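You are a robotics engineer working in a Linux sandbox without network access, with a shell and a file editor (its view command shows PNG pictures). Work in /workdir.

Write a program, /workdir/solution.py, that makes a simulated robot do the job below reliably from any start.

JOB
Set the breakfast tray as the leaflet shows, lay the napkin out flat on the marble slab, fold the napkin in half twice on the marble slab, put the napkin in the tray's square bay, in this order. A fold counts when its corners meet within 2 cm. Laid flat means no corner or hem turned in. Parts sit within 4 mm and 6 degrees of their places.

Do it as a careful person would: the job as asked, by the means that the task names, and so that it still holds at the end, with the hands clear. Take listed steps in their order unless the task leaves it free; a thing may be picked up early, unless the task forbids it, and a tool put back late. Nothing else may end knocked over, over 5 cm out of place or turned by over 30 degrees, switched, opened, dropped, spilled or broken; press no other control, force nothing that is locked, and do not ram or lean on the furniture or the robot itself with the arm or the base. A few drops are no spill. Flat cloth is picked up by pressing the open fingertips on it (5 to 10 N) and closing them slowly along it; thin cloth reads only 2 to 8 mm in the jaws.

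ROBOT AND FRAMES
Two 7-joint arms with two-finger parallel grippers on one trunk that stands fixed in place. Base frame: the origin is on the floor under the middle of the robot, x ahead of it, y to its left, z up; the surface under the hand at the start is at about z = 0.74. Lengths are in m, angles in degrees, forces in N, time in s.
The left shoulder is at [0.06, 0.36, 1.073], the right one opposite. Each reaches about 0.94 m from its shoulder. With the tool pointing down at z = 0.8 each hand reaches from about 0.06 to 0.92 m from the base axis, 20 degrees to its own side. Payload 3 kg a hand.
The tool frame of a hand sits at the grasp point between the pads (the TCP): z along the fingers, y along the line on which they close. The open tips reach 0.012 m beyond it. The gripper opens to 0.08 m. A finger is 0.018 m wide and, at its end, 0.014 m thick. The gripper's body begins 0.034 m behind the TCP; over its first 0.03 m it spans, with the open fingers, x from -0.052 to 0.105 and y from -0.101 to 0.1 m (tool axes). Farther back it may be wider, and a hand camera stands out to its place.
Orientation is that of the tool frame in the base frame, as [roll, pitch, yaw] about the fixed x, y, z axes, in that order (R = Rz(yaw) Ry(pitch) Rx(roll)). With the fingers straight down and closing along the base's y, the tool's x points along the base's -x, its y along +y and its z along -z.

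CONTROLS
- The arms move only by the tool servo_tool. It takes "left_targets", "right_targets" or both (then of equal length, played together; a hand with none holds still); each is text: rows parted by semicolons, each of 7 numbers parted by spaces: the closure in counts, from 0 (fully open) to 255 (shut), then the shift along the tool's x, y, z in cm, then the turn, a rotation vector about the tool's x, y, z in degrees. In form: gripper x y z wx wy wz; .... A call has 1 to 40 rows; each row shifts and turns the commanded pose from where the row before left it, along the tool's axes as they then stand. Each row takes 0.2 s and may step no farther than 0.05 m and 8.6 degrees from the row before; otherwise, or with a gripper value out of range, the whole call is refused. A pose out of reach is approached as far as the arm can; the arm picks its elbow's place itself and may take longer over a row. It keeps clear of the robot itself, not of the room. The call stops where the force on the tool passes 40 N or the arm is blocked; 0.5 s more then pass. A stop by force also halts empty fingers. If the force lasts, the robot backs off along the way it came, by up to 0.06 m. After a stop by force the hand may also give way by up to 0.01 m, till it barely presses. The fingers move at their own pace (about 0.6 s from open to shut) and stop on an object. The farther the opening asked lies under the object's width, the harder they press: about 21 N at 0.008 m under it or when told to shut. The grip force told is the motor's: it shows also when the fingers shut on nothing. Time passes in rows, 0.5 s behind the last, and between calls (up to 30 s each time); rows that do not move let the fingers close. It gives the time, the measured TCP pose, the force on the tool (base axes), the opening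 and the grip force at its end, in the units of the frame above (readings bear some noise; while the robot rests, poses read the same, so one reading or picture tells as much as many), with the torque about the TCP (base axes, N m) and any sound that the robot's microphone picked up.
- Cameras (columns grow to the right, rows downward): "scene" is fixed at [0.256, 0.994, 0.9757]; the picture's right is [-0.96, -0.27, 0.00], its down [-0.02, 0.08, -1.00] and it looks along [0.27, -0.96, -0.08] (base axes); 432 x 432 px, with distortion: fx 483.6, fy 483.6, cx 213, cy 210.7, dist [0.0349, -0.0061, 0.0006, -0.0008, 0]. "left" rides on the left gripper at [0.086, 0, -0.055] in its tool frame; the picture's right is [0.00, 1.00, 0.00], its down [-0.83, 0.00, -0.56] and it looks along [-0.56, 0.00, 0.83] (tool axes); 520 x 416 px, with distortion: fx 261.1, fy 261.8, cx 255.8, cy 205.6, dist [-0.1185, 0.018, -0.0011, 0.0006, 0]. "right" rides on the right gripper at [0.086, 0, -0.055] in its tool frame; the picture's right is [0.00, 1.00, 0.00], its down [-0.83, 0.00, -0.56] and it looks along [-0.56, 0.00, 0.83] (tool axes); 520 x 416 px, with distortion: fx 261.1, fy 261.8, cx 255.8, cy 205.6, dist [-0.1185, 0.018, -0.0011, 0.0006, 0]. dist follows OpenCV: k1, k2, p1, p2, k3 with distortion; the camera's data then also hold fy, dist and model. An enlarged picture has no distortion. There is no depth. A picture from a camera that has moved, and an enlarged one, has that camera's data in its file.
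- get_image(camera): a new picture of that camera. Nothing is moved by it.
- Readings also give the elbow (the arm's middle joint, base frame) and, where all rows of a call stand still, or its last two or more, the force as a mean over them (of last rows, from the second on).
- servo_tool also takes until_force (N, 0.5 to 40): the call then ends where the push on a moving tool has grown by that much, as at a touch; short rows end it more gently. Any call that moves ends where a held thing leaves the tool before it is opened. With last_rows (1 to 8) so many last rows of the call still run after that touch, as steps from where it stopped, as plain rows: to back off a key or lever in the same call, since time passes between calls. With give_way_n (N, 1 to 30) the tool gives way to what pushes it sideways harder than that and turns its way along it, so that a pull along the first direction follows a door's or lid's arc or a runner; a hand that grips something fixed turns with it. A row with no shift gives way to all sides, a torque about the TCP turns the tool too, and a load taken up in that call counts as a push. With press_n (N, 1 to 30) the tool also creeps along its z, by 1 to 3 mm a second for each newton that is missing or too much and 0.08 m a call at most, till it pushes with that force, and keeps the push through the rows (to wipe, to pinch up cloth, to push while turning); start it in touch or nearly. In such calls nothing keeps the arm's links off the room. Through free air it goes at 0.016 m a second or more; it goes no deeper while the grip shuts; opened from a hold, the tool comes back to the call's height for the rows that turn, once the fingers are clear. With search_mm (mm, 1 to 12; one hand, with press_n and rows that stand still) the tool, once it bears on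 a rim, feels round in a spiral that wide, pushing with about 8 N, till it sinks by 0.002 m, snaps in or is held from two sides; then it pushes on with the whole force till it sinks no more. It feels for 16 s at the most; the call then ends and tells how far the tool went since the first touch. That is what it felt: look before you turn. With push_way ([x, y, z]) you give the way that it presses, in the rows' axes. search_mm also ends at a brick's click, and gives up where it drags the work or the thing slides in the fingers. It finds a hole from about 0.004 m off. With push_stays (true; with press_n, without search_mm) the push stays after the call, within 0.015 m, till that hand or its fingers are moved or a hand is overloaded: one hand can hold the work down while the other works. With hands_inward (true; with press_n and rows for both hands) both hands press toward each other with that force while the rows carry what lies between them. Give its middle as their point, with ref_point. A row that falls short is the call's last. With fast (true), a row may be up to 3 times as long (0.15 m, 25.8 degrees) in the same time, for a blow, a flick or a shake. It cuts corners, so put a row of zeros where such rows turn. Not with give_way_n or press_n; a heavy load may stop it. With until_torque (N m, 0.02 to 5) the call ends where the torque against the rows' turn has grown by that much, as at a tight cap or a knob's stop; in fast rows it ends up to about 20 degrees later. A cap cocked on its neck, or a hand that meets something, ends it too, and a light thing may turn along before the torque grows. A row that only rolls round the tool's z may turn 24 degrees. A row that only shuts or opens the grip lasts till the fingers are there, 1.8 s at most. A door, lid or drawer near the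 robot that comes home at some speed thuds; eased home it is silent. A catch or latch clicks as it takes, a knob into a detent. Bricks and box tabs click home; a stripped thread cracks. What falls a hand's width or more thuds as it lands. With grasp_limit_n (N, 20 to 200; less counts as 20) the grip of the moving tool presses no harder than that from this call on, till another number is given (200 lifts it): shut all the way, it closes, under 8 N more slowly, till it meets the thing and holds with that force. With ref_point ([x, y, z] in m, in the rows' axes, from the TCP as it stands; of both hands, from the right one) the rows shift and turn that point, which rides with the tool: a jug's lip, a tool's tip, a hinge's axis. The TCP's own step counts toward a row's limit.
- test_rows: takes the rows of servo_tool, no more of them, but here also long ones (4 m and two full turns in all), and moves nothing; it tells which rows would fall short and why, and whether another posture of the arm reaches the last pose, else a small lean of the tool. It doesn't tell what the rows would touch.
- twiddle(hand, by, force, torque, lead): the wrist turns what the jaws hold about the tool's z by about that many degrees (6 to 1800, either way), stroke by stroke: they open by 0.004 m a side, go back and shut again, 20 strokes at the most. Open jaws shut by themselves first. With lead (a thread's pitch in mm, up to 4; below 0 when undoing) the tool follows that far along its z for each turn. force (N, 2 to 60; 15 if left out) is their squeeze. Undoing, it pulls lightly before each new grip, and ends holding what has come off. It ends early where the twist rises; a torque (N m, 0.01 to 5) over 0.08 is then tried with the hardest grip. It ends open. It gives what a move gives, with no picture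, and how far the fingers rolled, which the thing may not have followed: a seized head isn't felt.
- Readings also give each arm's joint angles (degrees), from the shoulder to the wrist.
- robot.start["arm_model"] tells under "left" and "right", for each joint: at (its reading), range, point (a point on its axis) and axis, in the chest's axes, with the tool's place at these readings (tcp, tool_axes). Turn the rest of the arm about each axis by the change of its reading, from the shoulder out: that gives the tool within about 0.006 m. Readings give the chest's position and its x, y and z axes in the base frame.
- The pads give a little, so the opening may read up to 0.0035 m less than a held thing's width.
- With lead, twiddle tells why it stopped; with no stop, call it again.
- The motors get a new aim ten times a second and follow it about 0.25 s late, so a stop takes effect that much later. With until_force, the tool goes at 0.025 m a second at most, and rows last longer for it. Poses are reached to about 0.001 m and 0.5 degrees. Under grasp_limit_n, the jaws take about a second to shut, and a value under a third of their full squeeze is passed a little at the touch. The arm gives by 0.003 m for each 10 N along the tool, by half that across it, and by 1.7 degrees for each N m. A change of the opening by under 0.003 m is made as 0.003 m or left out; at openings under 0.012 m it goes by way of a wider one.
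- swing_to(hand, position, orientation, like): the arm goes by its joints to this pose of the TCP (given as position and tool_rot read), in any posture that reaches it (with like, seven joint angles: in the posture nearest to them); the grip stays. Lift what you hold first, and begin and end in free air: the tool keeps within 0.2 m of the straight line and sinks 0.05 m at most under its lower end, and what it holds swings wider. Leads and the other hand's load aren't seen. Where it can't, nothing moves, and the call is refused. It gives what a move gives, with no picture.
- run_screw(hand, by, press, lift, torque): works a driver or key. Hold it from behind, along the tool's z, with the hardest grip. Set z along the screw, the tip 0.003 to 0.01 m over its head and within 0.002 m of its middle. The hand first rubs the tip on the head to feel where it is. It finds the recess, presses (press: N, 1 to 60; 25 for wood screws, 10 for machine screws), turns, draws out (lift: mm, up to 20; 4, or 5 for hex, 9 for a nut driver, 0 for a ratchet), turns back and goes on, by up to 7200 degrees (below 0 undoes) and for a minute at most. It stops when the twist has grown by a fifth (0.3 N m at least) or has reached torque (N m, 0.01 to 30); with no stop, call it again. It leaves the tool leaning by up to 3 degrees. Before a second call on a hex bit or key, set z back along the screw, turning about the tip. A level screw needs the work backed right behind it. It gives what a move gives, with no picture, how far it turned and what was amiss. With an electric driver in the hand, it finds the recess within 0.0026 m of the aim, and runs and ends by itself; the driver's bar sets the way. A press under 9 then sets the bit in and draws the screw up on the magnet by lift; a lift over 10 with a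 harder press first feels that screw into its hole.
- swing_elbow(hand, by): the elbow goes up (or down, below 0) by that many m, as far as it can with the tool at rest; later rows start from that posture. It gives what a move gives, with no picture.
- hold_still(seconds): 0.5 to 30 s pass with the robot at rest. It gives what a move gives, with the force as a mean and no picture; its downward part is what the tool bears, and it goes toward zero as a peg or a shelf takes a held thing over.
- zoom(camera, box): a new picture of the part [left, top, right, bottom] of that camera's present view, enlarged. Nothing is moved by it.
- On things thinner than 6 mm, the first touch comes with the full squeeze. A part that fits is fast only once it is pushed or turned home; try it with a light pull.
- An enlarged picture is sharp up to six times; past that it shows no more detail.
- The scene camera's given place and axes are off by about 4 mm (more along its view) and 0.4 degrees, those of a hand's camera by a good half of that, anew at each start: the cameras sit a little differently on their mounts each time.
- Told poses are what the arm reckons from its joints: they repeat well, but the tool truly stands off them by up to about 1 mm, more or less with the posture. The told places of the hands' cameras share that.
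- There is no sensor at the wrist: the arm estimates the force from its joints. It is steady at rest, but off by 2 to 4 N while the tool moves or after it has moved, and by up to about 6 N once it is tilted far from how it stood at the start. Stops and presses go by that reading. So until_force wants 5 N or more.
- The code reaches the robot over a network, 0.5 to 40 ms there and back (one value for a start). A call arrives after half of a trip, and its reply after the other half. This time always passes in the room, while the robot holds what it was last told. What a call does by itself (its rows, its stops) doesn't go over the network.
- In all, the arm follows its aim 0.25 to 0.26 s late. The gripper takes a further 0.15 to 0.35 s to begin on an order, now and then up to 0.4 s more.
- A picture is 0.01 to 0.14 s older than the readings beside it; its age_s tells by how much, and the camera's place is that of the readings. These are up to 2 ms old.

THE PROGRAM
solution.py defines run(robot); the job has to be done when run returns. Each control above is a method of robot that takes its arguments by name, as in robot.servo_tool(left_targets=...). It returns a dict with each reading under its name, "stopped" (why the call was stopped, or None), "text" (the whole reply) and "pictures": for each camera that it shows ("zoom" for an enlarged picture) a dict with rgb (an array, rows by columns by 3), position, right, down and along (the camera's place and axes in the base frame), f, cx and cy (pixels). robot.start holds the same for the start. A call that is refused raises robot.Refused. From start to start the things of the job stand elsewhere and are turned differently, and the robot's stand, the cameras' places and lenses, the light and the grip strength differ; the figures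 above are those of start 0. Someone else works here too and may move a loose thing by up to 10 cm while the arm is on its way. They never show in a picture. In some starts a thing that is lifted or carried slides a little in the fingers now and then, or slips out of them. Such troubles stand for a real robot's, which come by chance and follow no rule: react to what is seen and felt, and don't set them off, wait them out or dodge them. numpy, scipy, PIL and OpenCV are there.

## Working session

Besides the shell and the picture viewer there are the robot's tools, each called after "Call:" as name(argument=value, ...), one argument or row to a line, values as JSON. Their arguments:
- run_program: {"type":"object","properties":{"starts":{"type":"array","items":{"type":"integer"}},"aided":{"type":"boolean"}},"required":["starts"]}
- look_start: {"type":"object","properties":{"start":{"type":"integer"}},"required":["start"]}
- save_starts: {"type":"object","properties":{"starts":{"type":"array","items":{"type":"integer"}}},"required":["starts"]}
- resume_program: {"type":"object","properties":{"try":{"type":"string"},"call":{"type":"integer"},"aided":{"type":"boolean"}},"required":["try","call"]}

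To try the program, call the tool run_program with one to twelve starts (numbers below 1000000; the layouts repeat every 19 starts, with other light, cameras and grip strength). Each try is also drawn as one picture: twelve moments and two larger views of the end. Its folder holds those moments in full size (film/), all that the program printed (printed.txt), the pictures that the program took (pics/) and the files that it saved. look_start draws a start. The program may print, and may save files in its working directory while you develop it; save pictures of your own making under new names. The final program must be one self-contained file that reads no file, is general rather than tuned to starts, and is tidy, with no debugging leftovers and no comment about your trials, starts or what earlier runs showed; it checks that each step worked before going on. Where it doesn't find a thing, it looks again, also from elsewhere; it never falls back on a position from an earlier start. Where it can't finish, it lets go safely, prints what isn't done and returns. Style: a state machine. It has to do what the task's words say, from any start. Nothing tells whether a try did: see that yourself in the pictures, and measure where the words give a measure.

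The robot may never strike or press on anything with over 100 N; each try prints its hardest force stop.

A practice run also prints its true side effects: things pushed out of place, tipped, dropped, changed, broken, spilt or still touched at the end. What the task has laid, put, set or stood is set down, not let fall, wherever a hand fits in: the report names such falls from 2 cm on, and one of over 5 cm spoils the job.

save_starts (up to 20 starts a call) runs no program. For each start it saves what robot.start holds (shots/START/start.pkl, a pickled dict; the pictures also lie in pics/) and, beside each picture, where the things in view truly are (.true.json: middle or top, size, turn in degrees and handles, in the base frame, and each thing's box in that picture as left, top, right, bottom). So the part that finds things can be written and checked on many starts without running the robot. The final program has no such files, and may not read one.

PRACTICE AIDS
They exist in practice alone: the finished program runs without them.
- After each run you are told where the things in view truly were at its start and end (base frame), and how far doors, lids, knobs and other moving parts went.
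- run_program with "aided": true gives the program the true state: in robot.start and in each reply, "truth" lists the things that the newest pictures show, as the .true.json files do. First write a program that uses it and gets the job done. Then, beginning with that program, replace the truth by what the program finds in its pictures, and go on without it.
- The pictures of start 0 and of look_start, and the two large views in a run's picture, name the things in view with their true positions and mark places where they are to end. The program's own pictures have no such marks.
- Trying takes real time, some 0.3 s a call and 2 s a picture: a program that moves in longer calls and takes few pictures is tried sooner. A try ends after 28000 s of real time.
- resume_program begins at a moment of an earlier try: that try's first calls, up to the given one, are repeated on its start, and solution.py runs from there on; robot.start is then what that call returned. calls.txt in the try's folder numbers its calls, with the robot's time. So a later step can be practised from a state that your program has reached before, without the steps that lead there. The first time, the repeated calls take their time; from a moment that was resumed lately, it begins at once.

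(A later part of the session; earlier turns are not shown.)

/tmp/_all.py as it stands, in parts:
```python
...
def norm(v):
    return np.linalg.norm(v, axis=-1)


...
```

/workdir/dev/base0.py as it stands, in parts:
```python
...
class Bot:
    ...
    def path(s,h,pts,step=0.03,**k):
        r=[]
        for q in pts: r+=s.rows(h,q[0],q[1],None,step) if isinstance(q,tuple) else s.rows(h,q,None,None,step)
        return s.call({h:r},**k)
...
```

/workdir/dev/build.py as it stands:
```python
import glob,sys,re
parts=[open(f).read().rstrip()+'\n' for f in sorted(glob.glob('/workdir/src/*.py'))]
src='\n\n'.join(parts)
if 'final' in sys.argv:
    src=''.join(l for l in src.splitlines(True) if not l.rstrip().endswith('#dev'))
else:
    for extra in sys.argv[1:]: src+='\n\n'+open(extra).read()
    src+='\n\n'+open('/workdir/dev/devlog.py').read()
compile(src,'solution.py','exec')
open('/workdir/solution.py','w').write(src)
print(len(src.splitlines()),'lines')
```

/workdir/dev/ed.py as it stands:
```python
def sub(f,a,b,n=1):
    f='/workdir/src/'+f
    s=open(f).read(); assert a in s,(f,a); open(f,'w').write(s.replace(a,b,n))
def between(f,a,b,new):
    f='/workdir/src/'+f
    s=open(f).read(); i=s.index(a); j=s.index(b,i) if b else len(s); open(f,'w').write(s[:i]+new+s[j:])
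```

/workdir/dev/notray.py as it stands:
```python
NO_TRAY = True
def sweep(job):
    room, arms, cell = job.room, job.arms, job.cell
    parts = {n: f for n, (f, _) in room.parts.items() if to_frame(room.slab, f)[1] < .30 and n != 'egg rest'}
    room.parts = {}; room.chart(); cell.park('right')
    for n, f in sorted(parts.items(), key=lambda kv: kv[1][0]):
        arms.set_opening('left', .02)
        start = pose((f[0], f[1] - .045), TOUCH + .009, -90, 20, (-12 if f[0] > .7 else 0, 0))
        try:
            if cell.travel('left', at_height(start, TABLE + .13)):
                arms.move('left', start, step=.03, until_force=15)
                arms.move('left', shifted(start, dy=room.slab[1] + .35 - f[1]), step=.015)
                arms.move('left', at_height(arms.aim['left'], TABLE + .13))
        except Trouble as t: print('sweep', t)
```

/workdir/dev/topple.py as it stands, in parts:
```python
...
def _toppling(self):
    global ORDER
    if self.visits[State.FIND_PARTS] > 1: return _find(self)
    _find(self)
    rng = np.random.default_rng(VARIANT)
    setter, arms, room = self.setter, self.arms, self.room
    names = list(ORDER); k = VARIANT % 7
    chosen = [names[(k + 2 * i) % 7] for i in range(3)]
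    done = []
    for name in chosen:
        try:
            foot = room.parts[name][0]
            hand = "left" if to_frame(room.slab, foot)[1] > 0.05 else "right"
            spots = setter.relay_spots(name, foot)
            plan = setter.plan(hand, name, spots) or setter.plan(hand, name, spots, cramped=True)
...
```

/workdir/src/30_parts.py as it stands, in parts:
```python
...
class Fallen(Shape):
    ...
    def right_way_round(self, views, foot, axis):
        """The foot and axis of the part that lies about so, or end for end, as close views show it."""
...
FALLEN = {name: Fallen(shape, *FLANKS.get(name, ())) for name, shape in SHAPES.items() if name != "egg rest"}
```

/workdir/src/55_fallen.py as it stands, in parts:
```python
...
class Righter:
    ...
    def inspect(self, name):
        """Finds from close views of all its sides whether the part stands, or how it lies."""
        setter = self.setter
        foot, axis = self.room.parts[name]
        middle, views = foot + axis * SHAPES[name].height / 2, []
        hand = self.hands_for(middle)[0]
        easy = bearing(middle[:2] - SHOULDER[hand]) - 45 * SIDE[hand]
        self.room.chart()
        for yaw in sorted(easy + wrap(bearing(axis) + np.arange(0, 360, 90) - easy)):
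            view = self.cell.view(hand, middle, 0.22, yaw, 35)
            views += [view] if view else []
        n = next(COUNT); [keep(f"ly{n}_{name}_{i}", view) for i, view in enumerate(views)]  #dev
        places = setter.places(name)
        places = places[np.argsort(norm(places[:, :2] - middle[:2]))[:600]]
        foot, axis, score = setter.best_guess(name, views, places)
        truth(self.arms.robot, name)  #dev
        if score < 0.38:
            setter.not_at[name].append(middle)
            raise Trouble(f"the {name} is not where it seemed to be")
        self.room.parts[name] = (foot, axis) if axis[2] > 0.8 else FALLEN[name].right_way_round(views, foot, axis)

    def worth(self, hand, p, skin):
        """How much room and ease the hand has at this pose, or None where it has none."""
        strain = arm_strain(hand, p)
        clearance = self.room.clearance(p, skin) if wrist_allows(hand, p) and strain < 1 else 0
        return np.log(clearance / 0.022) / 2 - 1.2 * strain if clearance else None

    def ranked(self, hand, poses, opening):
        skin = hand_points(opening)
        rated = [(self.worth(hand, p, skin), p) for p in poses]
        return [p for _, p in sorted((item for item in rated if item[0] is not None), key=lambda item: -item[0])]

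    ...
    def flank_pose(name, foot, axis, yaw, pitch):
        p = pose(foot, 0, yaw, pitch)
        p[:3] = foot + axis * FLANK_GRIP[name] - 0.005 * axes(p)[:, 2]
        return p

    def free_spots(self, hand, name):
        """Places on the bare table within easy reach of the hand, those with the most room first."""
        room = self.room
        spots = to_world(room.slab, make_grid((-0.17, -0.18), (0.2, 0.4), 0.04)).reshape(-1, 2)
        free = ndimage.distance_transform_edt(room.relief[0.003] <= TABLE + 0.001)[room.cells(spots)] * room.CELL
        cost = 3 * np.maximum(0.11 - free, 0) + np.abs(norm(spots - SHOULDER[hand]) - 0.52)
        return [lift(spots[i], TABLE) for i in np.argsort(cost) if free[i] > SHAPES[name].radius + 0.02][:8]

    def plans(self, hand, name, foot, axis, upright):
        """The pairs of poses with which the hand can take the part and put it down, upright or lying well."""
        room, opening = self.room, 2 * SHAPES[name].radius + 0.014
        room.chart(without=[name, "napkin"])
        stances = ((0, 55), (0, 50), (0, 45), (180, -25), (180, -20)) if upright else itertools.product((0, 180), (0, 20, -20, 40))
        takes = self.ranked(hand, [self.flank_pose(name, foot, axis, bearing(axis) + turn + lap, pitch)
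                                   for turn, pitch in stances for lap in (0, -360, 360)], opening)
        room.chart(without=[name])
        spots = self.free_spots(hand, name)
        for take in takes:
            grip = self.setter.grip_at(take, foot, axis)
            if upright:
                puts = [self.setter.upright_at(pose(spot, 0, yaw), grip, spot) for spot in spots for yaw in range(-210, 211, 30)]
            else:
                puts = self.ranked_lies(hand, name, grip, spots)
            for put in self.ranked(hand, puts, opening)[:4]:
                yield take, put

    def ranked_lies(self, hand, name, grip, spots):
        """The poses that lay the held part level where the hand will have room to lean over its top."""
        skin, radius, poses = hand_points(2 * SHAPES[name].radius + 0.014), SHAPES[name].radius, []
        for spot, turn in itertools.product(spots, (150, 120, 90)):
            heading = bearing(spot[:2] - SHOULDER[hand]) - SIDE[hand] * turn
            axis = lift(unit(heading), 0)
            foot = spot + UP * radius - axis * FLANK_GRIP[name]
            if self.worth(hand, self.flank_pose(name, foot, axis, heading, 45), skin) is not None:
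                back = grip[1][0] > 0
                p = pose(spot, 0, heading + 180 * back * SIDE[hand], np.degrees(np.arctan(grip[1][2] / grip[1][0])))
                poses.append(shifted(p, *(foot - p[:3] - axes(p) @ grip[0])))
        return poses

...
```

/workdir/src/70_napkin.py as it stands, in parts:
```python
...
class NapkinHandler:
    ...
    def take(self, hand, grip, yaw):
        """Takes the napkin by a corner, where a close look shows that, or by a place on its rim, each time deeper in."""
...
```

```bash
cd /workdir && python3 - <<'EOF'
import sys; sys.path.insert(0,'dev')
from ed import *
f='55_fallen.py'
sub(f,'''        self.room.parts[name] = (foot, axis) if axis[2] > 0.8 else FALLEN[name].right_way_round(views, foot, axis)
''','''        if axis[2] < 0.8:
            foot, axis = FALLEN[name].right_way_round(views, foot, axis)
            axis[2] = max(axis[2], -0.05)
        self.room.parts[name] = (foot, axis / norm(axis))
''')
sub(f,'''                puts = self.ranked_lies(hand, name, grip, spots)
            for put in self.ranked(hand, puts, opening)[:4]:
''','''                puts = self.good_lies(hand, name, grip, [spot for spot in spots if norm(spot - take[:3]) > 0.05])
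            for put in self.ranked(hand, puts, opening)[:4]:
''')
sub(f,'def ranked_lies(','def good_lies(')
sub(f,'''            if self.worth(hand, self.flank_pose(name, foot, axis, heading, 45), skin) is not None:
''','''            if (self.worth(hand, self.flank_pose(name, foot, axis, heading, 55), skin) or -9) > -0.9:
''')
sub(f,'SHAPES[name].radius + 0.02][:8]','SHAPES[name].radius + 0.02][:14]')
EOF
sed -n 38,62p src/55_fallen.py; sed -i 's/k = VARIANT % 7/k = VARIANT % 7; VARIANT_ = 0/; s/rng = np.random.default_rng(VARIANT)/rng = np.random.default_rng(VARIANT + 7)/' dev/topple.py; cat src/70_napkin.py | sed -n 1,330p
```

```text
        if axis[2] < 0.8:
            foot, axis = FALLEN[name].right_way_round(views, foot, axis)
            axis[2] = max(axis[2], -0.05)
        self.room.parts[name] = (foot, axis / norm(axis))

    def worth(self, hand, p, skin):
        """How much room and ease the hand has at this pose, or None where it has none."""
        strain = arm_strain(hand, p)
        clearance = self.room.clearance(p, skin) if wrist_allows(hand, p) and strain < 1 else 0
        return np.log(clearance / 0.022) / 2 - 1.2 * strain if clearance else None

    def ranked(self, hand, poses, opening):
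        skin = hand_points(opening)
        rated = [(self.worth(hand, p, skin), p) for p in poses]
        return [p for _, p in sorted((item for item in rated if item[0] is not None), key=lambda item: -item[0])]

    @staticmethod
    def flank_pose(name, foot, axis, yaw, pitch):
        p = pose(foot, 0, yaw, pitch)
        p[:3] = foot + axis * FLANK_GRIP[name] - 0.005 * axes(p)[:, 2]
        return p

    def free_spots(self, hand, name):
        """Places on the bare table within easy reach of the hand, those with the most room first."""
        room = self.room
# ---------------------------------------------------------------- handling the napkin

TOUCH = TABLE + TIP
HOVER = TABLE + 0.09
JAWS = 0.04
PINCH_WAYS = ((0.01, 0.01, 45), (0.012, 0.007, 0), (0.007, 0.012, 90))
TABLE_EDGE = -0.225
OVERHANG = 0.017
SCOOP_LEANS, CARRY_LEAN = (-30, -25, -20), -10
READY_X, READY_Z = 0.39, 0.13
WELL_OUT = 0.8
FOLDED_SIZE = NAPKIN * np.array([[1, 1], [1, 0.5], [0.5, 0.5]])


def pinch_pose(frame, way, yaw, pitch=0.0, lean=(0.0, 0.0)):
    """The pose, near that yaw, that closes on a corner. The way gives the place from its tip and the inward line."""
    return pose(to_world(frame, way[:2]), TOUCH, yaw + wrap(frame[2] + way[2] + 90 - yaw, 180), pitch, lean)


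def adjacent(a, b):
    return sum(a.kind) % 2 != sum(b.kind) % 2


def hanging_yaw(hand, pair):
    """The yaw at which to take that hand's corner for the jaws to come square to the hem as it hangs between the hands."""
    frame = pair[hand].frame
    x, y = to_frame(frame, pair[OTHER[hand]].frame[:2])
    hem, turn = (frame[2], 45) if x > y else (frame[2] + 90, -45)
    return -90 * SIDE[hand] - turn - wrap(-90 * SIDE[hand] - hem)


def side_by_side(frame, z, half, lean=0.0):
    """The poses of both hands on either side of a frame, closing along it and leaning ahead.

    Close hands lean apart. A hand far out leans inward, so that its wrist stays bent.
    """
    poses = {}
    for hand, s in SIDE.items():
        place = to_world(frame, (0, s * half))
        outward = 6 if 0 < half < 0.1 else -120 * max(s * place[1] - 0.13, 0)
        poses[hand] = pose(place, TABLE + z, frame[2] - 90 * s, 0, lean * unit(frame[2]) + outward * unit(frame[2] + 90 * s))
    return poses


def ahead(frame, distance):
    return np.append(to_world(frame, (distance, 0)), frame[2])


def paths(*stages):
    return {hand: [stage[hand] for stage in stages] for hand in stages[0]}


class NapkinHandler:
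    """Spreads, folds and stows the napkin.

    A pinch off the flat leaves a crease, so it is used only to open the heap. For all else an end is slid out
    over the table's edge, where a finger gets under it.
    """

    # The stages of a fold: how far the hands are short of the far end, how high, and how they lean.
    FOLD_OVER = ((0.14, 0.135, CARRY_LEAN), (0.085, 0.085, CARRY_LEAN))
    FOLD_DOWN = ((0.045, 0.048, 0), (0.019, 0.023, 0))
    FOLD_AGAIN = ((0.1, 0.08, CARRY_LEAN), (0.085, 0.125, CARRY_LEAN))

    def __init__(self, cell):
        self.cell, self.arms, self.room = cell, cell.arms, cell.room
        self.view = self.sheet = self.end = None
        self.heading = self.expected_y = 0.0
        self.folds = None
        self.kinds = {}
        self.missed = []

    @property
    def line(self):
        """How far left of the slab's middle the napkin is worked on, so that both arms are at ease."""
        return np.clip(-self.room.slab[1], 0.015, 0.045)

    @property
    def top(self):
        return CLOTH + 0.003 * (self.folds or 0)

    def place(self, x, y):
        """A frame on the slab that faces away from the robot."""
        return np.append(self.room.on_slab(x, y), self.room.slab[2])

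    # looking

    def overview(self, hand, x=0.0, y=0.0):
        """An enlarged picture of the slab, or of a place beside it, from above."""
        room = self.room
        self.arms.set_opening(hand, OPEN)
        for attempt, (distance, slant) in enumerate(((0.47, 24), (0.47, 24), (0.47, 31), (0.44, 38))):
            if attempt == 1:
                self.cell.park(hand)
            if self.cell.travel(hand, viewpoint(room.on_slab(x + 0.09, y), distance, 0, slant)):
                if self.arms.twist(hand) > 45:
                    self.arms.swing(hand, self.arms.aim[hand])
                return self.arms.zoom(hand, lift(to_world(room.slab, rectangle((x - 0.03, y), (0.44, 0.54))), TABLE))
        raise Trouble("there is no view of the slab")

    def ground(self):
        """The part of the table on which the napkin may lie."""
        return to_world(self.room.slab, make_grid((TABLE_EDGE + 0.003, -0.5), (self.leaflet_foot() + 0.03, 0.34), 0.0015))

    def survey(self):
        """Finds the napkin as it lies now, following it where it runs out of the picture."""
        room, y, elsewhere = self.room, self.expected_y, [0.0, -0.27, 0.25]
        for _ in range(6):
            hand = "left" if y > 0.05 and room.on_slab(0, y)[1] > 0.1 else "right"
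            self.cell.park(OTHER[hand])
            self.view = self.overview(hand, y=y)
            self.sheet = find_sheet(self.view, self.ground(), self.heading)
            note(self.view, (), "survey")  #dev
            print("  sheet", self.sheet and (to_frame(room.slab, self.sheet.frame), self.sheet.size, round(self.sheet.fill, 3)))  #dev
            if self.sheet:
                across = to_frame(room.slab, self.sheet.points)[:, 1]
                if np.abs(across - y).max() < 0.26:
                    self.heading = self.sheet.frame[2]
                    return
                y = (across.min() + across.max()) / 2
            else:
                elsewhere = [other for other in elsewhere if other != y]
                if not elsewhere:
                    break
                y = elsewhere[0]
        raise Trouble("the napkin is nowhere to be seen")

    def leaflet_foot(self):
        """How far ahead of the slab's middle the leaflet begins."""
        room = self.room
        return min(to_frame(room.slab, to_world(room.leaflet, [[0, -0.17], [0, 0.17]]))[:, 0])

    def open_corner(self, far, hand):
        """That corner of the napkin's rectangle, told by its checks."""
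        guess = sheet_corner(self.sheet, far, hand)
        return max((fit_corner(self.view, guess._replace(kind=kind), 0.014, 8) for kind in KINDS), key=lambda c: c.score)

    def on_slab(self):
        return np.all(np.abs(to_frame(self.room.slab, self.sheet.points)) < SLAB / 2 + 0.008)

    def reaches_edge(self):
        return to_frame(self.room.slab, self.sheet.points)[:, 0].min() < TABLE_EDGE + 0.006

    def has_size(self, folds):
        """Whether the napkin is a smooth rectangle, as large as that many folds leave it."""
        excess = self.sheet.size - FOLDED_SIZE[folds]
        return self.sheet.fill > 0.86 and np.all((excess > -0.016) & (excess < 0.026))

    def lies_flat(self):
        """Whether the napkin shows its whole square, with all four corners turned out. Notes which is which."""
        if not self.has_size(0):
            return False
        corners = {(far, hand): self.open_corner(far, hand) for far in (False, True) for hand in HANDS}
        print("  flat", *["%d%d %.2f %s" % (*c.kind, c.score, c.frame) for c in corners.values()])  #dev
        self.kinds = {hand: corners[False, hand].kind for hand in HANDS}
        return min(corner.score for corner in corners.values()) > WELL_OUT

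    def corners_meet(self, slack=0.0):
        """Whether the corners that the last fold laid on top have come to lie on those below."""
        if self.folds == 1:
            sheet = Sheet(self.sheet.frame + [0, 0, 90], self.sheet.size[::-1])
            tops = [sheet_corner(sheet, True, hand)._replace(kind=kind[::-1]) for hand, kind in self.kinds.items()]
            print("  tips", [round(fit_corner(self.view, top, 0.014, 8).score, 2) for top in tops])  #dev
            if min(fit_corner(self.view, top, 0.014, 8).score for top in tops) < 0.7:
                return False
        else:
            sheet, (along_hem, along_side) = self.sheet, self.kinds["left"]
            tops = [sheet_corner(sheet, True, "left")._replace(kind=(along_hem, 1 - along_side))]
        shift = max(layer_shift(self.view, top) for top in tops)
        print("  meet", round(shift * 1000), np.round(sheet.size * 1000))  #dev
        return max(shift - 0.001, *(self.sheet.size - FOLDED_SIZE[self.folds])) < 0.0175 + slack

    def find_hem(self):
        """Notes a hem that lies straight and faces the robot, with both corners out. False where there is none."""
        corners = find_corners(self.view, self.sheet.points.min(0) - 0.02, self.sheet.points.max(0) + 0.02)
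        for left, right in itertools.permutations([corner for corner in corners if corner.score > 0.85], 2):
            across = (left.frame - right.frame)[:2]
            askew = wrap(bearing(across) - 90 - np.array([left.frame[2] + 90, right.frame[2], self.room.slab[2]]))
            if adjacent(left, right) and abs(norm(across) - NAPKIN) < 0.012 and np.all(np.abs(askew) < (10, 10, 35)):
                self.end = end_between(self.view, left.frame[:2], right.frame[:2], self.top)
                return True
        return False

    def note_near_end(self):
        """Notes the end of the flat or folded napkin that is to be lifted next."""
        if self.folds == 0:
            corners = [self.open_corner(False, hand) for hand in HANDS]
        else:
            corners = [fit_corner(self.view, sheet_corner(self.sheet, False, hand), 0.009, 5) for hand in HANDS]
        note(self.view, corners, "end")  #dev
        self.end = end_between(self.view, *(corner.frame[:2] for corner in corners), self.top)

    def follows_end(self):
        self.end = self.end and follow_end(self.view, self.end, self.top)
        return self.end is not None

    def end_places(self, *insets):
        """Where the noted end lies in the slab's frame, that far in from its left and its right side."""
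        return {hand: to_frame(self.room.slab, to_world(self.end.frame, (0, SIDE[hand] * (self.end.width / 2 - inset))))
                for hand, inset in zip(HANDS, insets or (0, 0))}

    def overhangs(self):
        """Whether the noted end sticks out over the table's edge as far as the fingers need."""
        places = np.array(list(self.end_places().values()))
        print("  end", *places)  #dev
        return np.all(np.abs(TABLE_EDGE - places[:, 0] - OVERHANG) < 0.0045)

    def off_bay(self):
        """Where the napkin's middle lies from the middle of the tray's bay."""
        return to_frame(self.room.tray, self.sheet.frame[:2]) - BAY

    def in_bay(self):
        reach = np.abs(to_frame(self.room.tray, self.sheet.points) - BAY).max(-1)
        print("  bay", self.off_bay(), np.percentile(reach, [99, 99.8, 100]))  #dev
        return np.percentile(reach, 99.8) < BAY_SIDE / 2

    # the fingers

    def stances(self, hand, corner, yaw):
        """The ways, pitches and poses in which the hand has room to pinch there, with both fingers on the table."""
        for way, turn, pitch in itertools.product(PINCH_WAYS, (0, -180, 180), (0, -15, 15)):
            p = pinch_pose(corner.frame, way, yaw + turn, pitch)
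            nearest = to_frame(self.room.slab, p[:2])[0] - JAWS / 2 * abs(unit(p[3])[1])
            if (nearest > TABLE_EDGE + 0.003 and wrist_allows(hand, p) and arm_strain(hand, p) < 1
                    and self.room.clearance(shifted(p, dz=0.01), hand_points(JAWS)) > 0.005):
                yield way, pitch, p

    def hover(self, hand, corner, yaw):
        """Takes the hand over the cloth in the first way that has room. Gives that way and the hand's pitch."""
        self.arms.set_opening(hand, JAWS)
        for way, pitch, p in self.stances(hand, corner, yaw):
            if self.cell.travel(hand, at_height(p, HOVER)) and self.arms.reaches({hand: [p]}):
                return way, pitch
        raise Trouble(f"the {hand} hand cannot get at the napkin")

    def touch(self, hand, p):
        """Lowers the fingertips until they bear on the cloth."""
        if self.arms.move(hand, shifted(p, dz=0.03), settle=2):
            raise Trouble("something is in the way of the fingers")
        self.arms.move(hand, shifted(p, dz=-0.008), step=0.004, until_force=5)

    def pinch(self, hand, p):
        """Presses the open fingertips on the cloth, closes them along it and lifts it a little."""
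        arms = self.arms
        self.touch(hand, p)
        arms.grip([hand], JAWS, JAWS, 0.014, 0, 0, 0, press_n=7)
        arms.aim[hand] = arms.measured(hand)
        print("  PINCH", hand, p, arms.aim[hand][2], arms.opening(hand))  #dev
        arms.move(hand, shifted(p, dz=0.025), step=0.01, settle=1)
        print("    width", arms.opening(hand))  #dev
        return self.holds(hand)

    def holds(self, hand):
        return self.arms.closure[hand] == counts(0) and self.arms.opening(hand) > 0.0001

    def half_span(self):
        return norm((self.arms.aim["left"] - self.arms.aim["right"])[:2]) / 2

    def rise(self, hand):
        """Opens the fingers and takes them off the cloth."""
        arms = self.arms
        arms.set_opening(hand, JAWS)
        arms.move(hand, arms.aim[hand], at_height(arms.aim[hand], max(arms.aim[hand][2], HOVER)), settle=2)

    def release(self, hand):
        self.arms.grip([hand], JAWS, JAWS)
        self.rise(hand)
        with self.cell.keeping_off(OTHER[hand]):
            self.cell.park(hand)

    def carry(self, waypoints, **options):
        stopped = self.arms.move_both(waypoints, **options)
        print("  carry", *[(self.arms.measured(h)[:4], self.arms.opening(h)) for h in waypoints], stopped or "")  #dev
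        if stopped or not all(self.holds(hand) for hand in waypoints):
            raise Trouble(f"the napkin was not carried ({stopped or 'it slipped'})")

    def let_go(self, strokes, opening=0.03):
        """Opens the fingers and strokes the cloth that they held flat, each hand by its own shift."""
        arms = self.arms
        for hand in strokes:
            arms.set_opening(hand, opening)
        arms.move_both({hand: [arms.aim[hand]] for hand in strokes}, settle=3)
        ends = {hand: shifted(arms.aim[hand], *stroke) for hand, stroke in strokes.items()}
        arms.move_both({hand: [end] for hand, end in ends.items()}, step=0.008)
        arms.move_both({hand: [at_height(end, HOVER)] for hand, end in ends.items()}, step=0.02)

    def slide(self, start, goal, floor=TABLE, yaw=0.0):
        """Presses the open fingers on the napkin at one frame and slides it to the other.

        The cloth lags a little behind the fingers, so they go that much farther, and never by a short way.
        """
        arms, hand = self.arms, "right"
        turn = 1.04 * (goal[2] - start[2])
        via = start[:2] if norm((goal - start)[:2]) > 0.025 or floor > TABLE else goal[:2] + 0.025 * unit(self.room.slab[2])
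        beyond = goal[:2] + 0.003 * unit(bearing(goal[:2] - via))
        first = pose(start, floor + TIP, yaw - turn / 2)
        arms.set_opening(hand, 0.07)
        if not self.cell.travel(hand, at_height(first, HOVER)):
            raise Trouble("the hand cannot get over the napkin")
        self.touch(hand, first)
        z = arms.aim[hand][2]
        stopped = arms.move(hand, pose(via, z, first[3]), pose(beyond, z, yaw + turn / 2), step=0.008, turn=4, press_n=4, settle=1)
        arms.aim[hand] = arms.measured(hand)
        print("  slide", stopped, arms.aim[hand])  #dev
        arms.move(hand, at_height(arms.aim[hand], HOVER), step=0.02)
        self.heading += goal[2] - start[2]

    def slide_to_middle(self):
        """Slides the napkin onto the slab, as near to its middle as the leaflet allows."""
        far = min(self.leaflet_foot() - 0.006, 0.14)
        self.slide(self.sheet.frame, self.place(far - self.sheet.size[0] / 2, self.line))

    def drag(self, start, goal, half):
        """Presses the fingers of both hands on the napkin, on either side of one frame, and draws it to the other."""
        arms = self.arms
        first, last = (side_by_side(frame, TIP + 0.003 * (self.folds or 0), half) for frame in (start, goal))
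        for hand in ("right", "left"):
            arms.set_opening(hand, 0.02)
            with self.cell.keeping_off(OTHER[hand]):
                if not self.cell.travel(hand, at_height(first[hand], HOVER)):
                    raise Trouble(f"the {hand} hand cannot get over the napkin")
            self.touch(hand, first[hand])
            lag = 0.0015 * unit(bearing(last[hand] - first[hand]))
            last[hand] = at_height(shifted(last[hand], *lag), arms.aim[hand][2])
        stopped = arms.move_both(paths(last), step=0.008, turn=4, press_n=4, settle=1)
        arms.aim = {hand: arms.measured(hand) for hand in HANDS}
        print("  drag", stopped, *[(arms.aim[h] - last[h])[:3] * 1000 for h in HANDS], arms.force("left"), arms.force("right"))  #dev
        arms.move_both({hand: [at_height(arms.aim[hand], HOVER)] for hand in HANDS}, step=0.02)
        self.heading += goal[2] - start[2]
```

```bash
cd /workdir && sed -n 330,640p src/70_napkin.py; python3 dev/build.py dev/notray.py; python3 dev/lint.py; cat dev/sm.py
```

```text
    def offer(self):
        """Slides the napkin till the noted end sticks out over the table's edge: by its middle where it has to be turned."""
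        end, self.end = self.end, None
        goal = self.place(TABLE_EDGE - OVERHANG, self.line)
        if self.folds == 2 or abs(wrap(goal[2] - end.frame[2])) > 40:
            self.slide(*(ahead(frame, FOLDED_SIZE[self.folds][0] / 2) for frame in (end.frame, goal)))
        else:
            self.drag(ahead(end.frame, 0.055), ahead(goal, 0.055), max(end.width / 2 - 0.035, 0.065))
        self.end = end._replace(frame=goal)

    def under_end(self, hands, lean, out, z, opening=OPEN):
        """The poses at the noted end that have the lower fingertips that far out from the table's edge and that far over it."""
        places = self.end_places(*((0.022, 0.012) if self.folds == 1 else (0.016 if len(hands) == 2 else self.end.width / 2,) * 2))
        leaning = side_by_side(self.place(0, self.line), 0, (places["left"] - places["right"])[1] / 2, lean)
        poses = {}
        for hand in hands:
            _, across, along = axes(leaning[hand]).T
            tip = lift(self.room.on_slab(TABLE_EDGE - out, places[hand][1]), TABLE + z)
            poses[hand] = np.append(tip + SIDE[hand] * opening / 2 * across - TIP * along, leaning[hand][3:])
        return poses

    def scoop(self, hands):
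        """Gets a finger of each hand under the overhanging end, lifts that on it and shuts the jaws on it."""
        arms, folds = self.arms, self.folds or 0
        depth, height = 0.028 - 0.003 * folds, 0.007 + 0.005 * folds
        way = ((0.042, 0.02), (0.019, -depth), (0.007, -depth), (0.007, -0.004), (0.002, height))
        for hand in hands:
            ready = self.place(max(-0.17, READY_X - self.room.slab[0]), self.line)
            arms.swing(hand, side_by_side(ready, READY_Z, 0.16, SCOOP_LEANS[0])[hand], -120)
            arms.set_opening(hand, OPEN)
        for lean in SCOOP_LEANS:
            stages = [self.under_end(hands, lean, *place) for place in way]
            if arms.reaches(paths(stages[0], self.under_end(hands, lean, 0.024, -depth - 0.005))):
                break
        stopped = arms.move_both(paths(stages[0]), step=0.03) or arms.move_both(paths(*stages[1:]), step=0.006, settle=1)
        print("  joints", lean, *[arms.reading[hand + "_joint angles"] for hand in hands], stopped)  #dev
        snap(arms.robot, "under")  #dev
        if stopped or arms.move_fingers(self.under_end(hands, lean, *way[-1], 0), 0, 18):
            raise Trouble("the fingers did not get under the napkin")
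        intool(self, "shut")  #dev
        [fingers(self, hand, "shut") for hand in hands]  #dev
        if not all(self.holds(hand) for hand in hands):
            raise Trouble("the napkin's end was not caught")

    def lift_end(self, x, z):
        """Lifts the noted end by both sides to that place and draws it taut.

        Gives the line between the hands, how far left of the end's middle that is, and half of their span.
        """
        arms, end = self.arms, self.end
        self.scoop(("right", "left"))
        self.end, self.folds = None, None
        middle, half = (arms.aim["left"] + arms.aim["right"])[:2] / 2, self.half_span()
        line, aside = to_frame(self.room.slab, middle)[1], to_frame(end.frame, middle)[1]
        self.carry(paths(side_by_side(self.place(-0.215, line), 0.08, half, CARRY_LEAN),
                         side_by_side(self.place(x, line), z, half, CARRY_LEAN)), step=0.02, settle=2)
        arms.move_both(paths(side_by_side(self.place(x, line), z, half + 0.013, CARRY_LEAN)), step=0.0015, until_force=5)
        print("  taut", half, self.half_span(), end.width, aside, arms.force("left"), arms.force("right"))  #dev
        intool(self, "taut")  #dev
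        return line, aside, self.half_span() - 0.0015

    # laying it flat

    def take(self, hand, grip, yaw):
        """Takes the napkin by a corner, where a close look shows that, or by a place on its rim, each time deeper in."""
        self.missed.append(grip.frame[:2])
        print("  take", hand, grip)  #dev
        way, pitch = self.hover(hand, grip, yaw)
        for depth in (0.0, 0.008, 0.016):
            if grip.kind:
                view = self.arms.look(hand)
                grip, depth = fit_corner(view, grip, 0.024, 12), 0.0
                note(view, [grip])  #dev
                if grip.score < 0.55:
                    break
            if self.pinch(hand, pinch_pose(grip.frame, np.add(way, (depth, depth, 0)), self.arms.aim[hand][3], pitch)):
                return
            self.rise(hand)
        raise Trouble("the napkin was not caught")

    def best_pair(self, grips):
        """The grips for both hands that are most like the two ends of one hem, or None."""
        middle, options = self.sheet.points.mean(0), []
        for left, right in itertools.permutations(grips, 2):
            across = (left.frame - right.frame)[:2]
            if 0.2 < norm(across) < 0.335 and (not (left.kind and right.kind) or adjacent(left, right)):
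                aside = abs((middle - left.frame[:2]) @ unit(bearing(across) + 90))
                through_middle = max(norm(across) - 0.25, 0) * max(0.05 - aside, 0)
                worth = left.score + right.score + across[1] - 5 * max(0.03 - across[1], 0) - 300 * through_middle
                options.append((worth, {"left": left, "right": right}))
        for worth, pair in sorted(options, key=lambda option: -option[0])[:200]:
            if all(any(self.stances(hand, grip, hanging_yaw(hand, pair))) for hand, grip in pair.items()):
                print("  pair", round(worth, 2))  #dev
                return pair
        return None

    def draw_out(self, hand):
        """Lifts the napkin by what the hand holds of it, and lays it out toward the hand's own side."""
        arms, s = self.arms, SIDE[hand]
        places = ((-0.15, -0.1, 0.42), (-0.1, -0.02, 0.26), (0.0, 0.11, 0.08), (0.03, 0.15, 0.05), (0.03, 0.15, 0.02))
        path = [pose(self.room.on_slab(x, 0.02 + s * y), TABLE + z, -45 * s) for x, y, z in places]
        self.carry({hand: [at_height(arms.aim[hand], max(arms.aim[hand][2], TABLE + 0.2)), *path]}, step=0.03, settle=2)
        self.let_go({hand: (0.01, 0.02 * s)})
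        self.missed.clear()

    def shake_out(self, grips):
        """Takes the napkin by the best grip alone and draws it out."""
        for grip in grips:
            hand = "left" if grip.frame[1] > self.room.slab[1] - 0.03 else "right"
            if any(self.stances(hand, grip, -90 * SIDE[hand])):
                self.cell.park(OTHER[hand])
                self.take(hand, grip, -90 * SIDE[hand])
                return self.draw_out(hand)
        raise Trouble("no hand can get at the napkin")

    def spread(self, one_handed):
        """Takes the napkin by the two likeliest corners of a hem, stretches it between them and lays it down."""
        grips = [grip for grip in find_grips(self.view, self.sheet) if all(norm(grip.frame[:2] - place) > 0.03 for place in self.missed)]
        self.folds, self.heading, self.expected_y = None, self.room.slab[2], 0.0
        pair = None if one_handed else self.best_pair(grips)
        note(self.view, pair.values() if pair else grips[:1], "pair")  #dev
        if not pair:
            return self.shake_out(grips)
        first, second = sorted(HANDS, key=lambda hand: pair[hand].score)
        self.cell.park(second)
        self.take(first, pair[first], hanging_yaw(first, pair))
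        with self.cell.keeping_off(first):
            self.take(second, pair[second], hanging_yaw(second, pair))
        half = self.stretch()
        if 0.12 < half < 0.195:
            return self.lay_down(half)
        self.release(first)
        self.draw_out(second)

    def abreast(self, x, z, half, yaw=-90, lean=0):
        """The poses of both hands, side by side over the slab; the yaw is the left one's."""
        line = 0.02 + max(half - 0.145, 0)
        return {hand: pose(self.room.on_slab(x, line + SIDE[hand] * half), TABLE + z, SIDE[hand] * yaw, 0, (lean, 0))
                for hand in HANDS}

    def stretch(self):
        """Hangs the napkin between the hands and draws it taut. Gives half of the span."""
        arms = self.arms
        half = min(self.half_span(), 0.12)
        raised = {hand: at_height(arms.aim[hand], TABLE + 0.14) for hand in HANDS}
        self.carry(paths(raised, self.abreast(-0.1, 0.36, half)), step=0.03, settle=2)
        for hand in HANDS:
            arms.raise_elbow(hand)
        arms.move_both(paths(self.abreast(-0.1, 0.36, 0.2)), step=0.006, until_force=5)
        half = norm((arms.measured("left") - arms.measured("right"))[:2]) / 2
        print("  half", half, arms.force("left"), arms.force("right"))  #dev
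        snap(arms.robot, "taut")  #dev
        if not all(self.holds(hand) for hand in HANDS):
            raise Trouble("the napkin slipped")
        return half

    def lay_down(self, half):
        """Lets the hanging napkin down beyond the table's edge, and draws it over that and along the slab."""
        half -= 0.005
        end = min(0.12, self.leaflet_foot() - 0.035)
        for back, lean in ((-0.28, 12), (-0.26, 12), (-0.24, 0)):
            way = paths(self.abreast(back, 0.36, half, lean=lean), self.abreast(back, 0.2, half, lean=lean),
                        self.abreast(-0.2, 0.15, half), self.abreast(-0.05, 0.06, half, -45), self.abreast(end - 0.04, 0.035, half, 0))
            if self.arms.reaches(way):
                break
        print("  back", back)  #dev
        self.carry(way, step=0.025)
        self.carry(paths(self.abreast(end, 0.017, half, 0)), step=0.01, settle=1)
        self.let_go({hand: (0, 0.04 * SIDE[hand]) for hand in HANDS})
        self.missed.clear()

    def smooth(self, hand, corner, turned_in):
        """Pins the cloth beside a corner with one finger, and strokes the tip out flat with the other.

        A tip that is turned in gets a long stroke, which meets it head on where there is room for that.
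        """
        arms, hem = self.arms, 0 if abs(wrap(corner.frame[2] - self.heading, 180)) > 45 else 90
        ways = [(0.006, 0.006, 45), (0, 0.024, 0) if hem == 0 else (0.024, 0, 90)] if turned_in else []
        ways.append((0, 0.011, 0) if hem == 0 else (0.011, 0, 90))
        opening = 0.078 if turned_in else 0.055
        for way, pitch in itertools.product(ways, (0, -8, -16)):
            inward = unit(corner.frame[2] + way[2])
            end = shifted(pinch_pose(corner.frame, way, 0, pitch, 1.4 * inward), *(opening / 2 * inward))
            start = shifted(end, *((opening / 2 - 0.0045) * inward))
            if self.room.clearance(shifted(end, dz=0.007), hand_points(opening)):
                arms.set_opening(hand, 0.013)
                if self.cell.travel(hand, at_height(start, HOVER)):
                    self.touch(hand, start)
                    arms.move_fingers({hand: at_height(end, arms.aim[hand][2])}, opening, round(opening / 0.006), press_n=4)
                    print("  smooth", way, pitch, arms.aim[hand], arms.opening(hand), arms.force(hand))  #dev
                    arms.move(hand, at_height(arms.aim[hand], HOVER), step=0.02)
                    return
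        print("  NOROOM")  #dev

    def smooth_corners(self, again):
        """Smooths the corners that do not lie well, and at first also the far ones, which have been pinched."""
        for hand, far in itertools.product(("right", "left"), (True, False)):
            corner = self.open_corner(far, hand)
            if corner.score < 0.88 or (far and not again):
                self.cell.park(OTHER[hand])
                self.smooth(hand, corner, corner.score < WELL_OUT and (again or not far))

    def hang_out(self):
        """Hangs the napkin from the noted hem, so that what is turned in falls out, and draws it down on the slab."""
        arms = self.arms
        line, _, half = self.lift_end(-0.17, 0.2)
        far = min(0.17, self.leaflet_foot() - 0.015)
        high, over = (side_by_side(self.place(x, line), 0.36, half, CARRY_LEAN) for x in (-0.12, far - 0.02))
        low = side_by_side(self.place(far - 0.35, line), 0.028, half, SCOOP_LEANS[0])
        self.carry(paths(high, over), step=0.025, settle=4)
        snap(arms.robot, "over")  #dev
        self.carry(paths(low), step=0.02, settle=1)
        arms.move_fingers({hand: shifted(arms.aim[hand], -0.004) for hand in HANDS}, 0.025, 5)
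        clear = ({hand: shifted(arms.aim[hand], x, 0, z) for hand in HANDS} for x, z in ((-0.02, 0.02), (-0.01, 0.05)))
        arms.move_both(paths(*clear, side_by_side(self.place(-0.15, line), 0.16, half, CARRY_LEAN)), step=0.02)
        self.heading = self.room.slab[2]

    # folding

    def fold(self):
        """Takes the near end by both sides and lays it on the far end, which it finds on the way.

        Where the lower layer has been drawn along, the end is lifted and laid once more.
        """
        arms, folds, width = self.arms, self.folds, self.end.width
        far = min(0.045, self.leaflet_foot() - 0.095)
        deeper = {hand: TABLE_EDGE - OVERHANG - place[0] for hand, place in self.end_places().items()}
        line, aside, half = self.lift_end(far - 0.224, 0.16)

        def carry_over(corners, stages):
            left, right = (corner.frame[:2] for corner in corners.values())
            end = np.append((left + right) / 2, bearing(left - right) - 90)
            end[:2] = to_world(end, (-0.004 * (folds == 0), aside + (norm(left - right) - width) / 2 * folds))
            for stage, (back, z, lean) in enumerate(stages):
                goals = {hand: side_by_side(ahead(end, -back - deeper[hand]), z + 0.003 * folds, half, lean)[hand] for hand in HANDS}
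                self.carry(paths(goals), step=0.015, settle=2 * (stage == len(stages) - 1))
            return end[2]

        below = Sheet(self.place(far - 0.08, line - aside), np.array([0.16, width]))
        corners = {hand: sheet_corner(below, True, hand) for hand in HANDS}
        carry_over(corners, self.FOLD_OVER)
        snap(arms.robot, "k1")  #dev
        corners = self.far_corners(corners, 0.0, 0.03)
        heading = carry_over(corners, self.FOLD_DOWN)
        for _ in range(2):
            intool(self, "end")  #dev
            seen = self.far_corners(corners, 0.012, 0.024)
            drawn = {hand: (seen[hand].frame - corners[hand].frame)[:2] @ unit(heading) for hand in HANDS}
            print("  drawn", [round(d * 1000) for d in drawn.values()])  #dev
            if sum(drawn.values()) < 0.026:
                break
            corners = {hand: c._replace(frame=c.frame + lift(drawn[hand] * unit(heading), 0)) for hand, c in corners.items()}
            heading = carry_over(corners, self.FOLD_AGAIN + self.FOLD_DOWN)
        arms.move_fingers({hand: shifted(arms.aim[hand], *(0.025 * unit(heading))) for hand in HANDS}, 0.026, 8)
        arms.move_both({hand: [at_height(arms.aim[hand], HOVER)] for hand in HANDS}, step=0.02)
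        self.heading, self.folds = heading - 90 * (folds == 0), folds + 1

    def far_corners(self, corners, farther, doubt):
        """The corners of the lower layer, where the hands see them beside the layer that they hold."""
        views = {hand: self.arms.look(hand) for hand in HANDS}
        seen = {hand: fit_corner(views[hand], corner._replace(frame=corner.frame + [farther, 0, 0]), doubt, 330 * doubt)
                for hand, corner in corners.items()}
        [note(views[h], [seen[h]], "end" if farther else "k1") for h in HANDS]  #dev
        if min(corner.score for corner in seen.values()) < 0.62:
            raise Trouble("the far corners of the napkin do not show")
        return seen

    # putting it away

    def stow(self):
        """Takes the napkin by its last fold, turns that toward the tray and draws it over the rim into the bay."""
        arms, room, hand = self.arms, self.room, "right"
        line = to_frame(room.slab, self.end.frame[:2])[1]
        self.scoop([hand])
        self.end = None
        turning = []
        for share in np.linspace(0, 1, 7)[1:]:
            heading = room.slab[2] + 90 * share
            place = room.on_slab(-0.155 + 0.03 * share, line) - (0.078 + 0.015 * share) * unit(heading)
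            turning.append(pose(place, TABLE + 0.02 + 0.012 * share, heading + 90, 0, SCOOP_LEANS[0] * max(1 - 2 * share, 0) * unit(room.slab[2])))
        self.carry({hand: turning}, step=0.01, turn=4, settle=1)
        report(arms.robot, "stow")  #dev
        drawing = [pose(to_world(room.tray, BAY + (x, y)), TABLE + z, room.tray[2] + 180)
                   for x, y, z in ((0.01, 0.2, 0.05), (0.003, 0.14, 0.075), (0, 0.04, 0.075), (0, -0.01, 0.055), (0, -0.05, 0.042))]
        for part in (drawing[:2], drawing[2:3], drawing[3:]):
            self.carry({hand: part}, step=0.015, settle=1)
            report(arms.robot, "stow")  #dev
        arms.move_fingers({hand: shifted(arms.aim[hand], dy=-0.005)}, 0.026, 5)
        arms.move(hand, at_height(arms.aim[hand], HOVER), step=0.02)
        self.heading, self.expected_y = room.tray[2] + 90, -0.29

    def centre_in_bay(self):
        tray = self.room.tray
        self.slide(self.sheet.frame, np.append(to_world(tray, BAY), tray[2] + 90), TRAY_FLOOR)

    def free_hands(self):
        """Lets down on the slab what the hands still hold up of the napkin, and takes them off it."""
        arms = self.arms
        high = [hand for hand in HANDS if self.holds(hand) and arms.aim[hand][2] > TABLE + 0.09]
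        if high:
            self.folds = self.end = None
            for hand in set(HANDS) - set(high):
                self.release(hand)
            shift = self.room.on_slab(-0.03, self.line) - np.mean([arms.aim[hand][:2] for hand in high], 0)
            over = {hand: shifted(arms.aim[hand], *shift) for hand in high}
            for goals in (over, {hand: at_height(p, TABLE + 0.06) for hand, p in over.items()}):
                arms.move_both(paths(goals), step=0.025)
        arms.grip(HANDS, JAWS, JAWS)
        for hand in sorted(HANDS, key=lambda hand: -arms.aim[hand][2]):
            self.release(hand)
2633 lines
undefined {'VARIANTS'}
unused {'__init__', '_N'}
attrs set()
import sys,glob,re,itertools
for d in sorted(glob.glob('/workdir/runs/%s*'%sys.argv[1])):
    try: L=open(d+'/log.txt').read().split('\n')
    except OSError: print(d.split('/')[-1],'no log'); continue
    out=[]
    for l in L:
        if l.startswith('PAIRS'):
            w=l.split(); t=w[1]
            if t.startswith('FREE'): continue
            if t[-1] in '0': out.append(t[:-1])
            else: out.append('%s[%s]'%(t,' '.join(w[2:4]) if t[-1]=='1' else w[7]))
        elif re.match('Trouble|CRASH|SKIP|TRAYMOVED|HARD|SHORT|Gave|The tray',l): out.append('<'+re.sub('Trouble while [^:]*: ','',l)[:11 if l.startswith('SHORT') else 48]+'>')
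        elif l.startswith('  inset') or l.startswith('VAR'): out.append(l.strip())
    res=[]; i=0
    while i<len(out):
        for k in (1,2,3):
            n=1
            while out[i+n*k:i+(n+1)*k]==out[i:i+k]: n+=1
            if n>1: res.append('(%s)x%d'%(' '.join(out[i:i+k]),n)); i+=n*k; break
        else: res.append(out[i]); i+=1
    t=[l for l in L if l.startswith('==')]
    print(d.split('/')[-1],' '.join(res).replace('FOLD_','').replace('_STRIP','').replace('SMOOTH','SM'), t[-1].split()[-1] if t else '')
```

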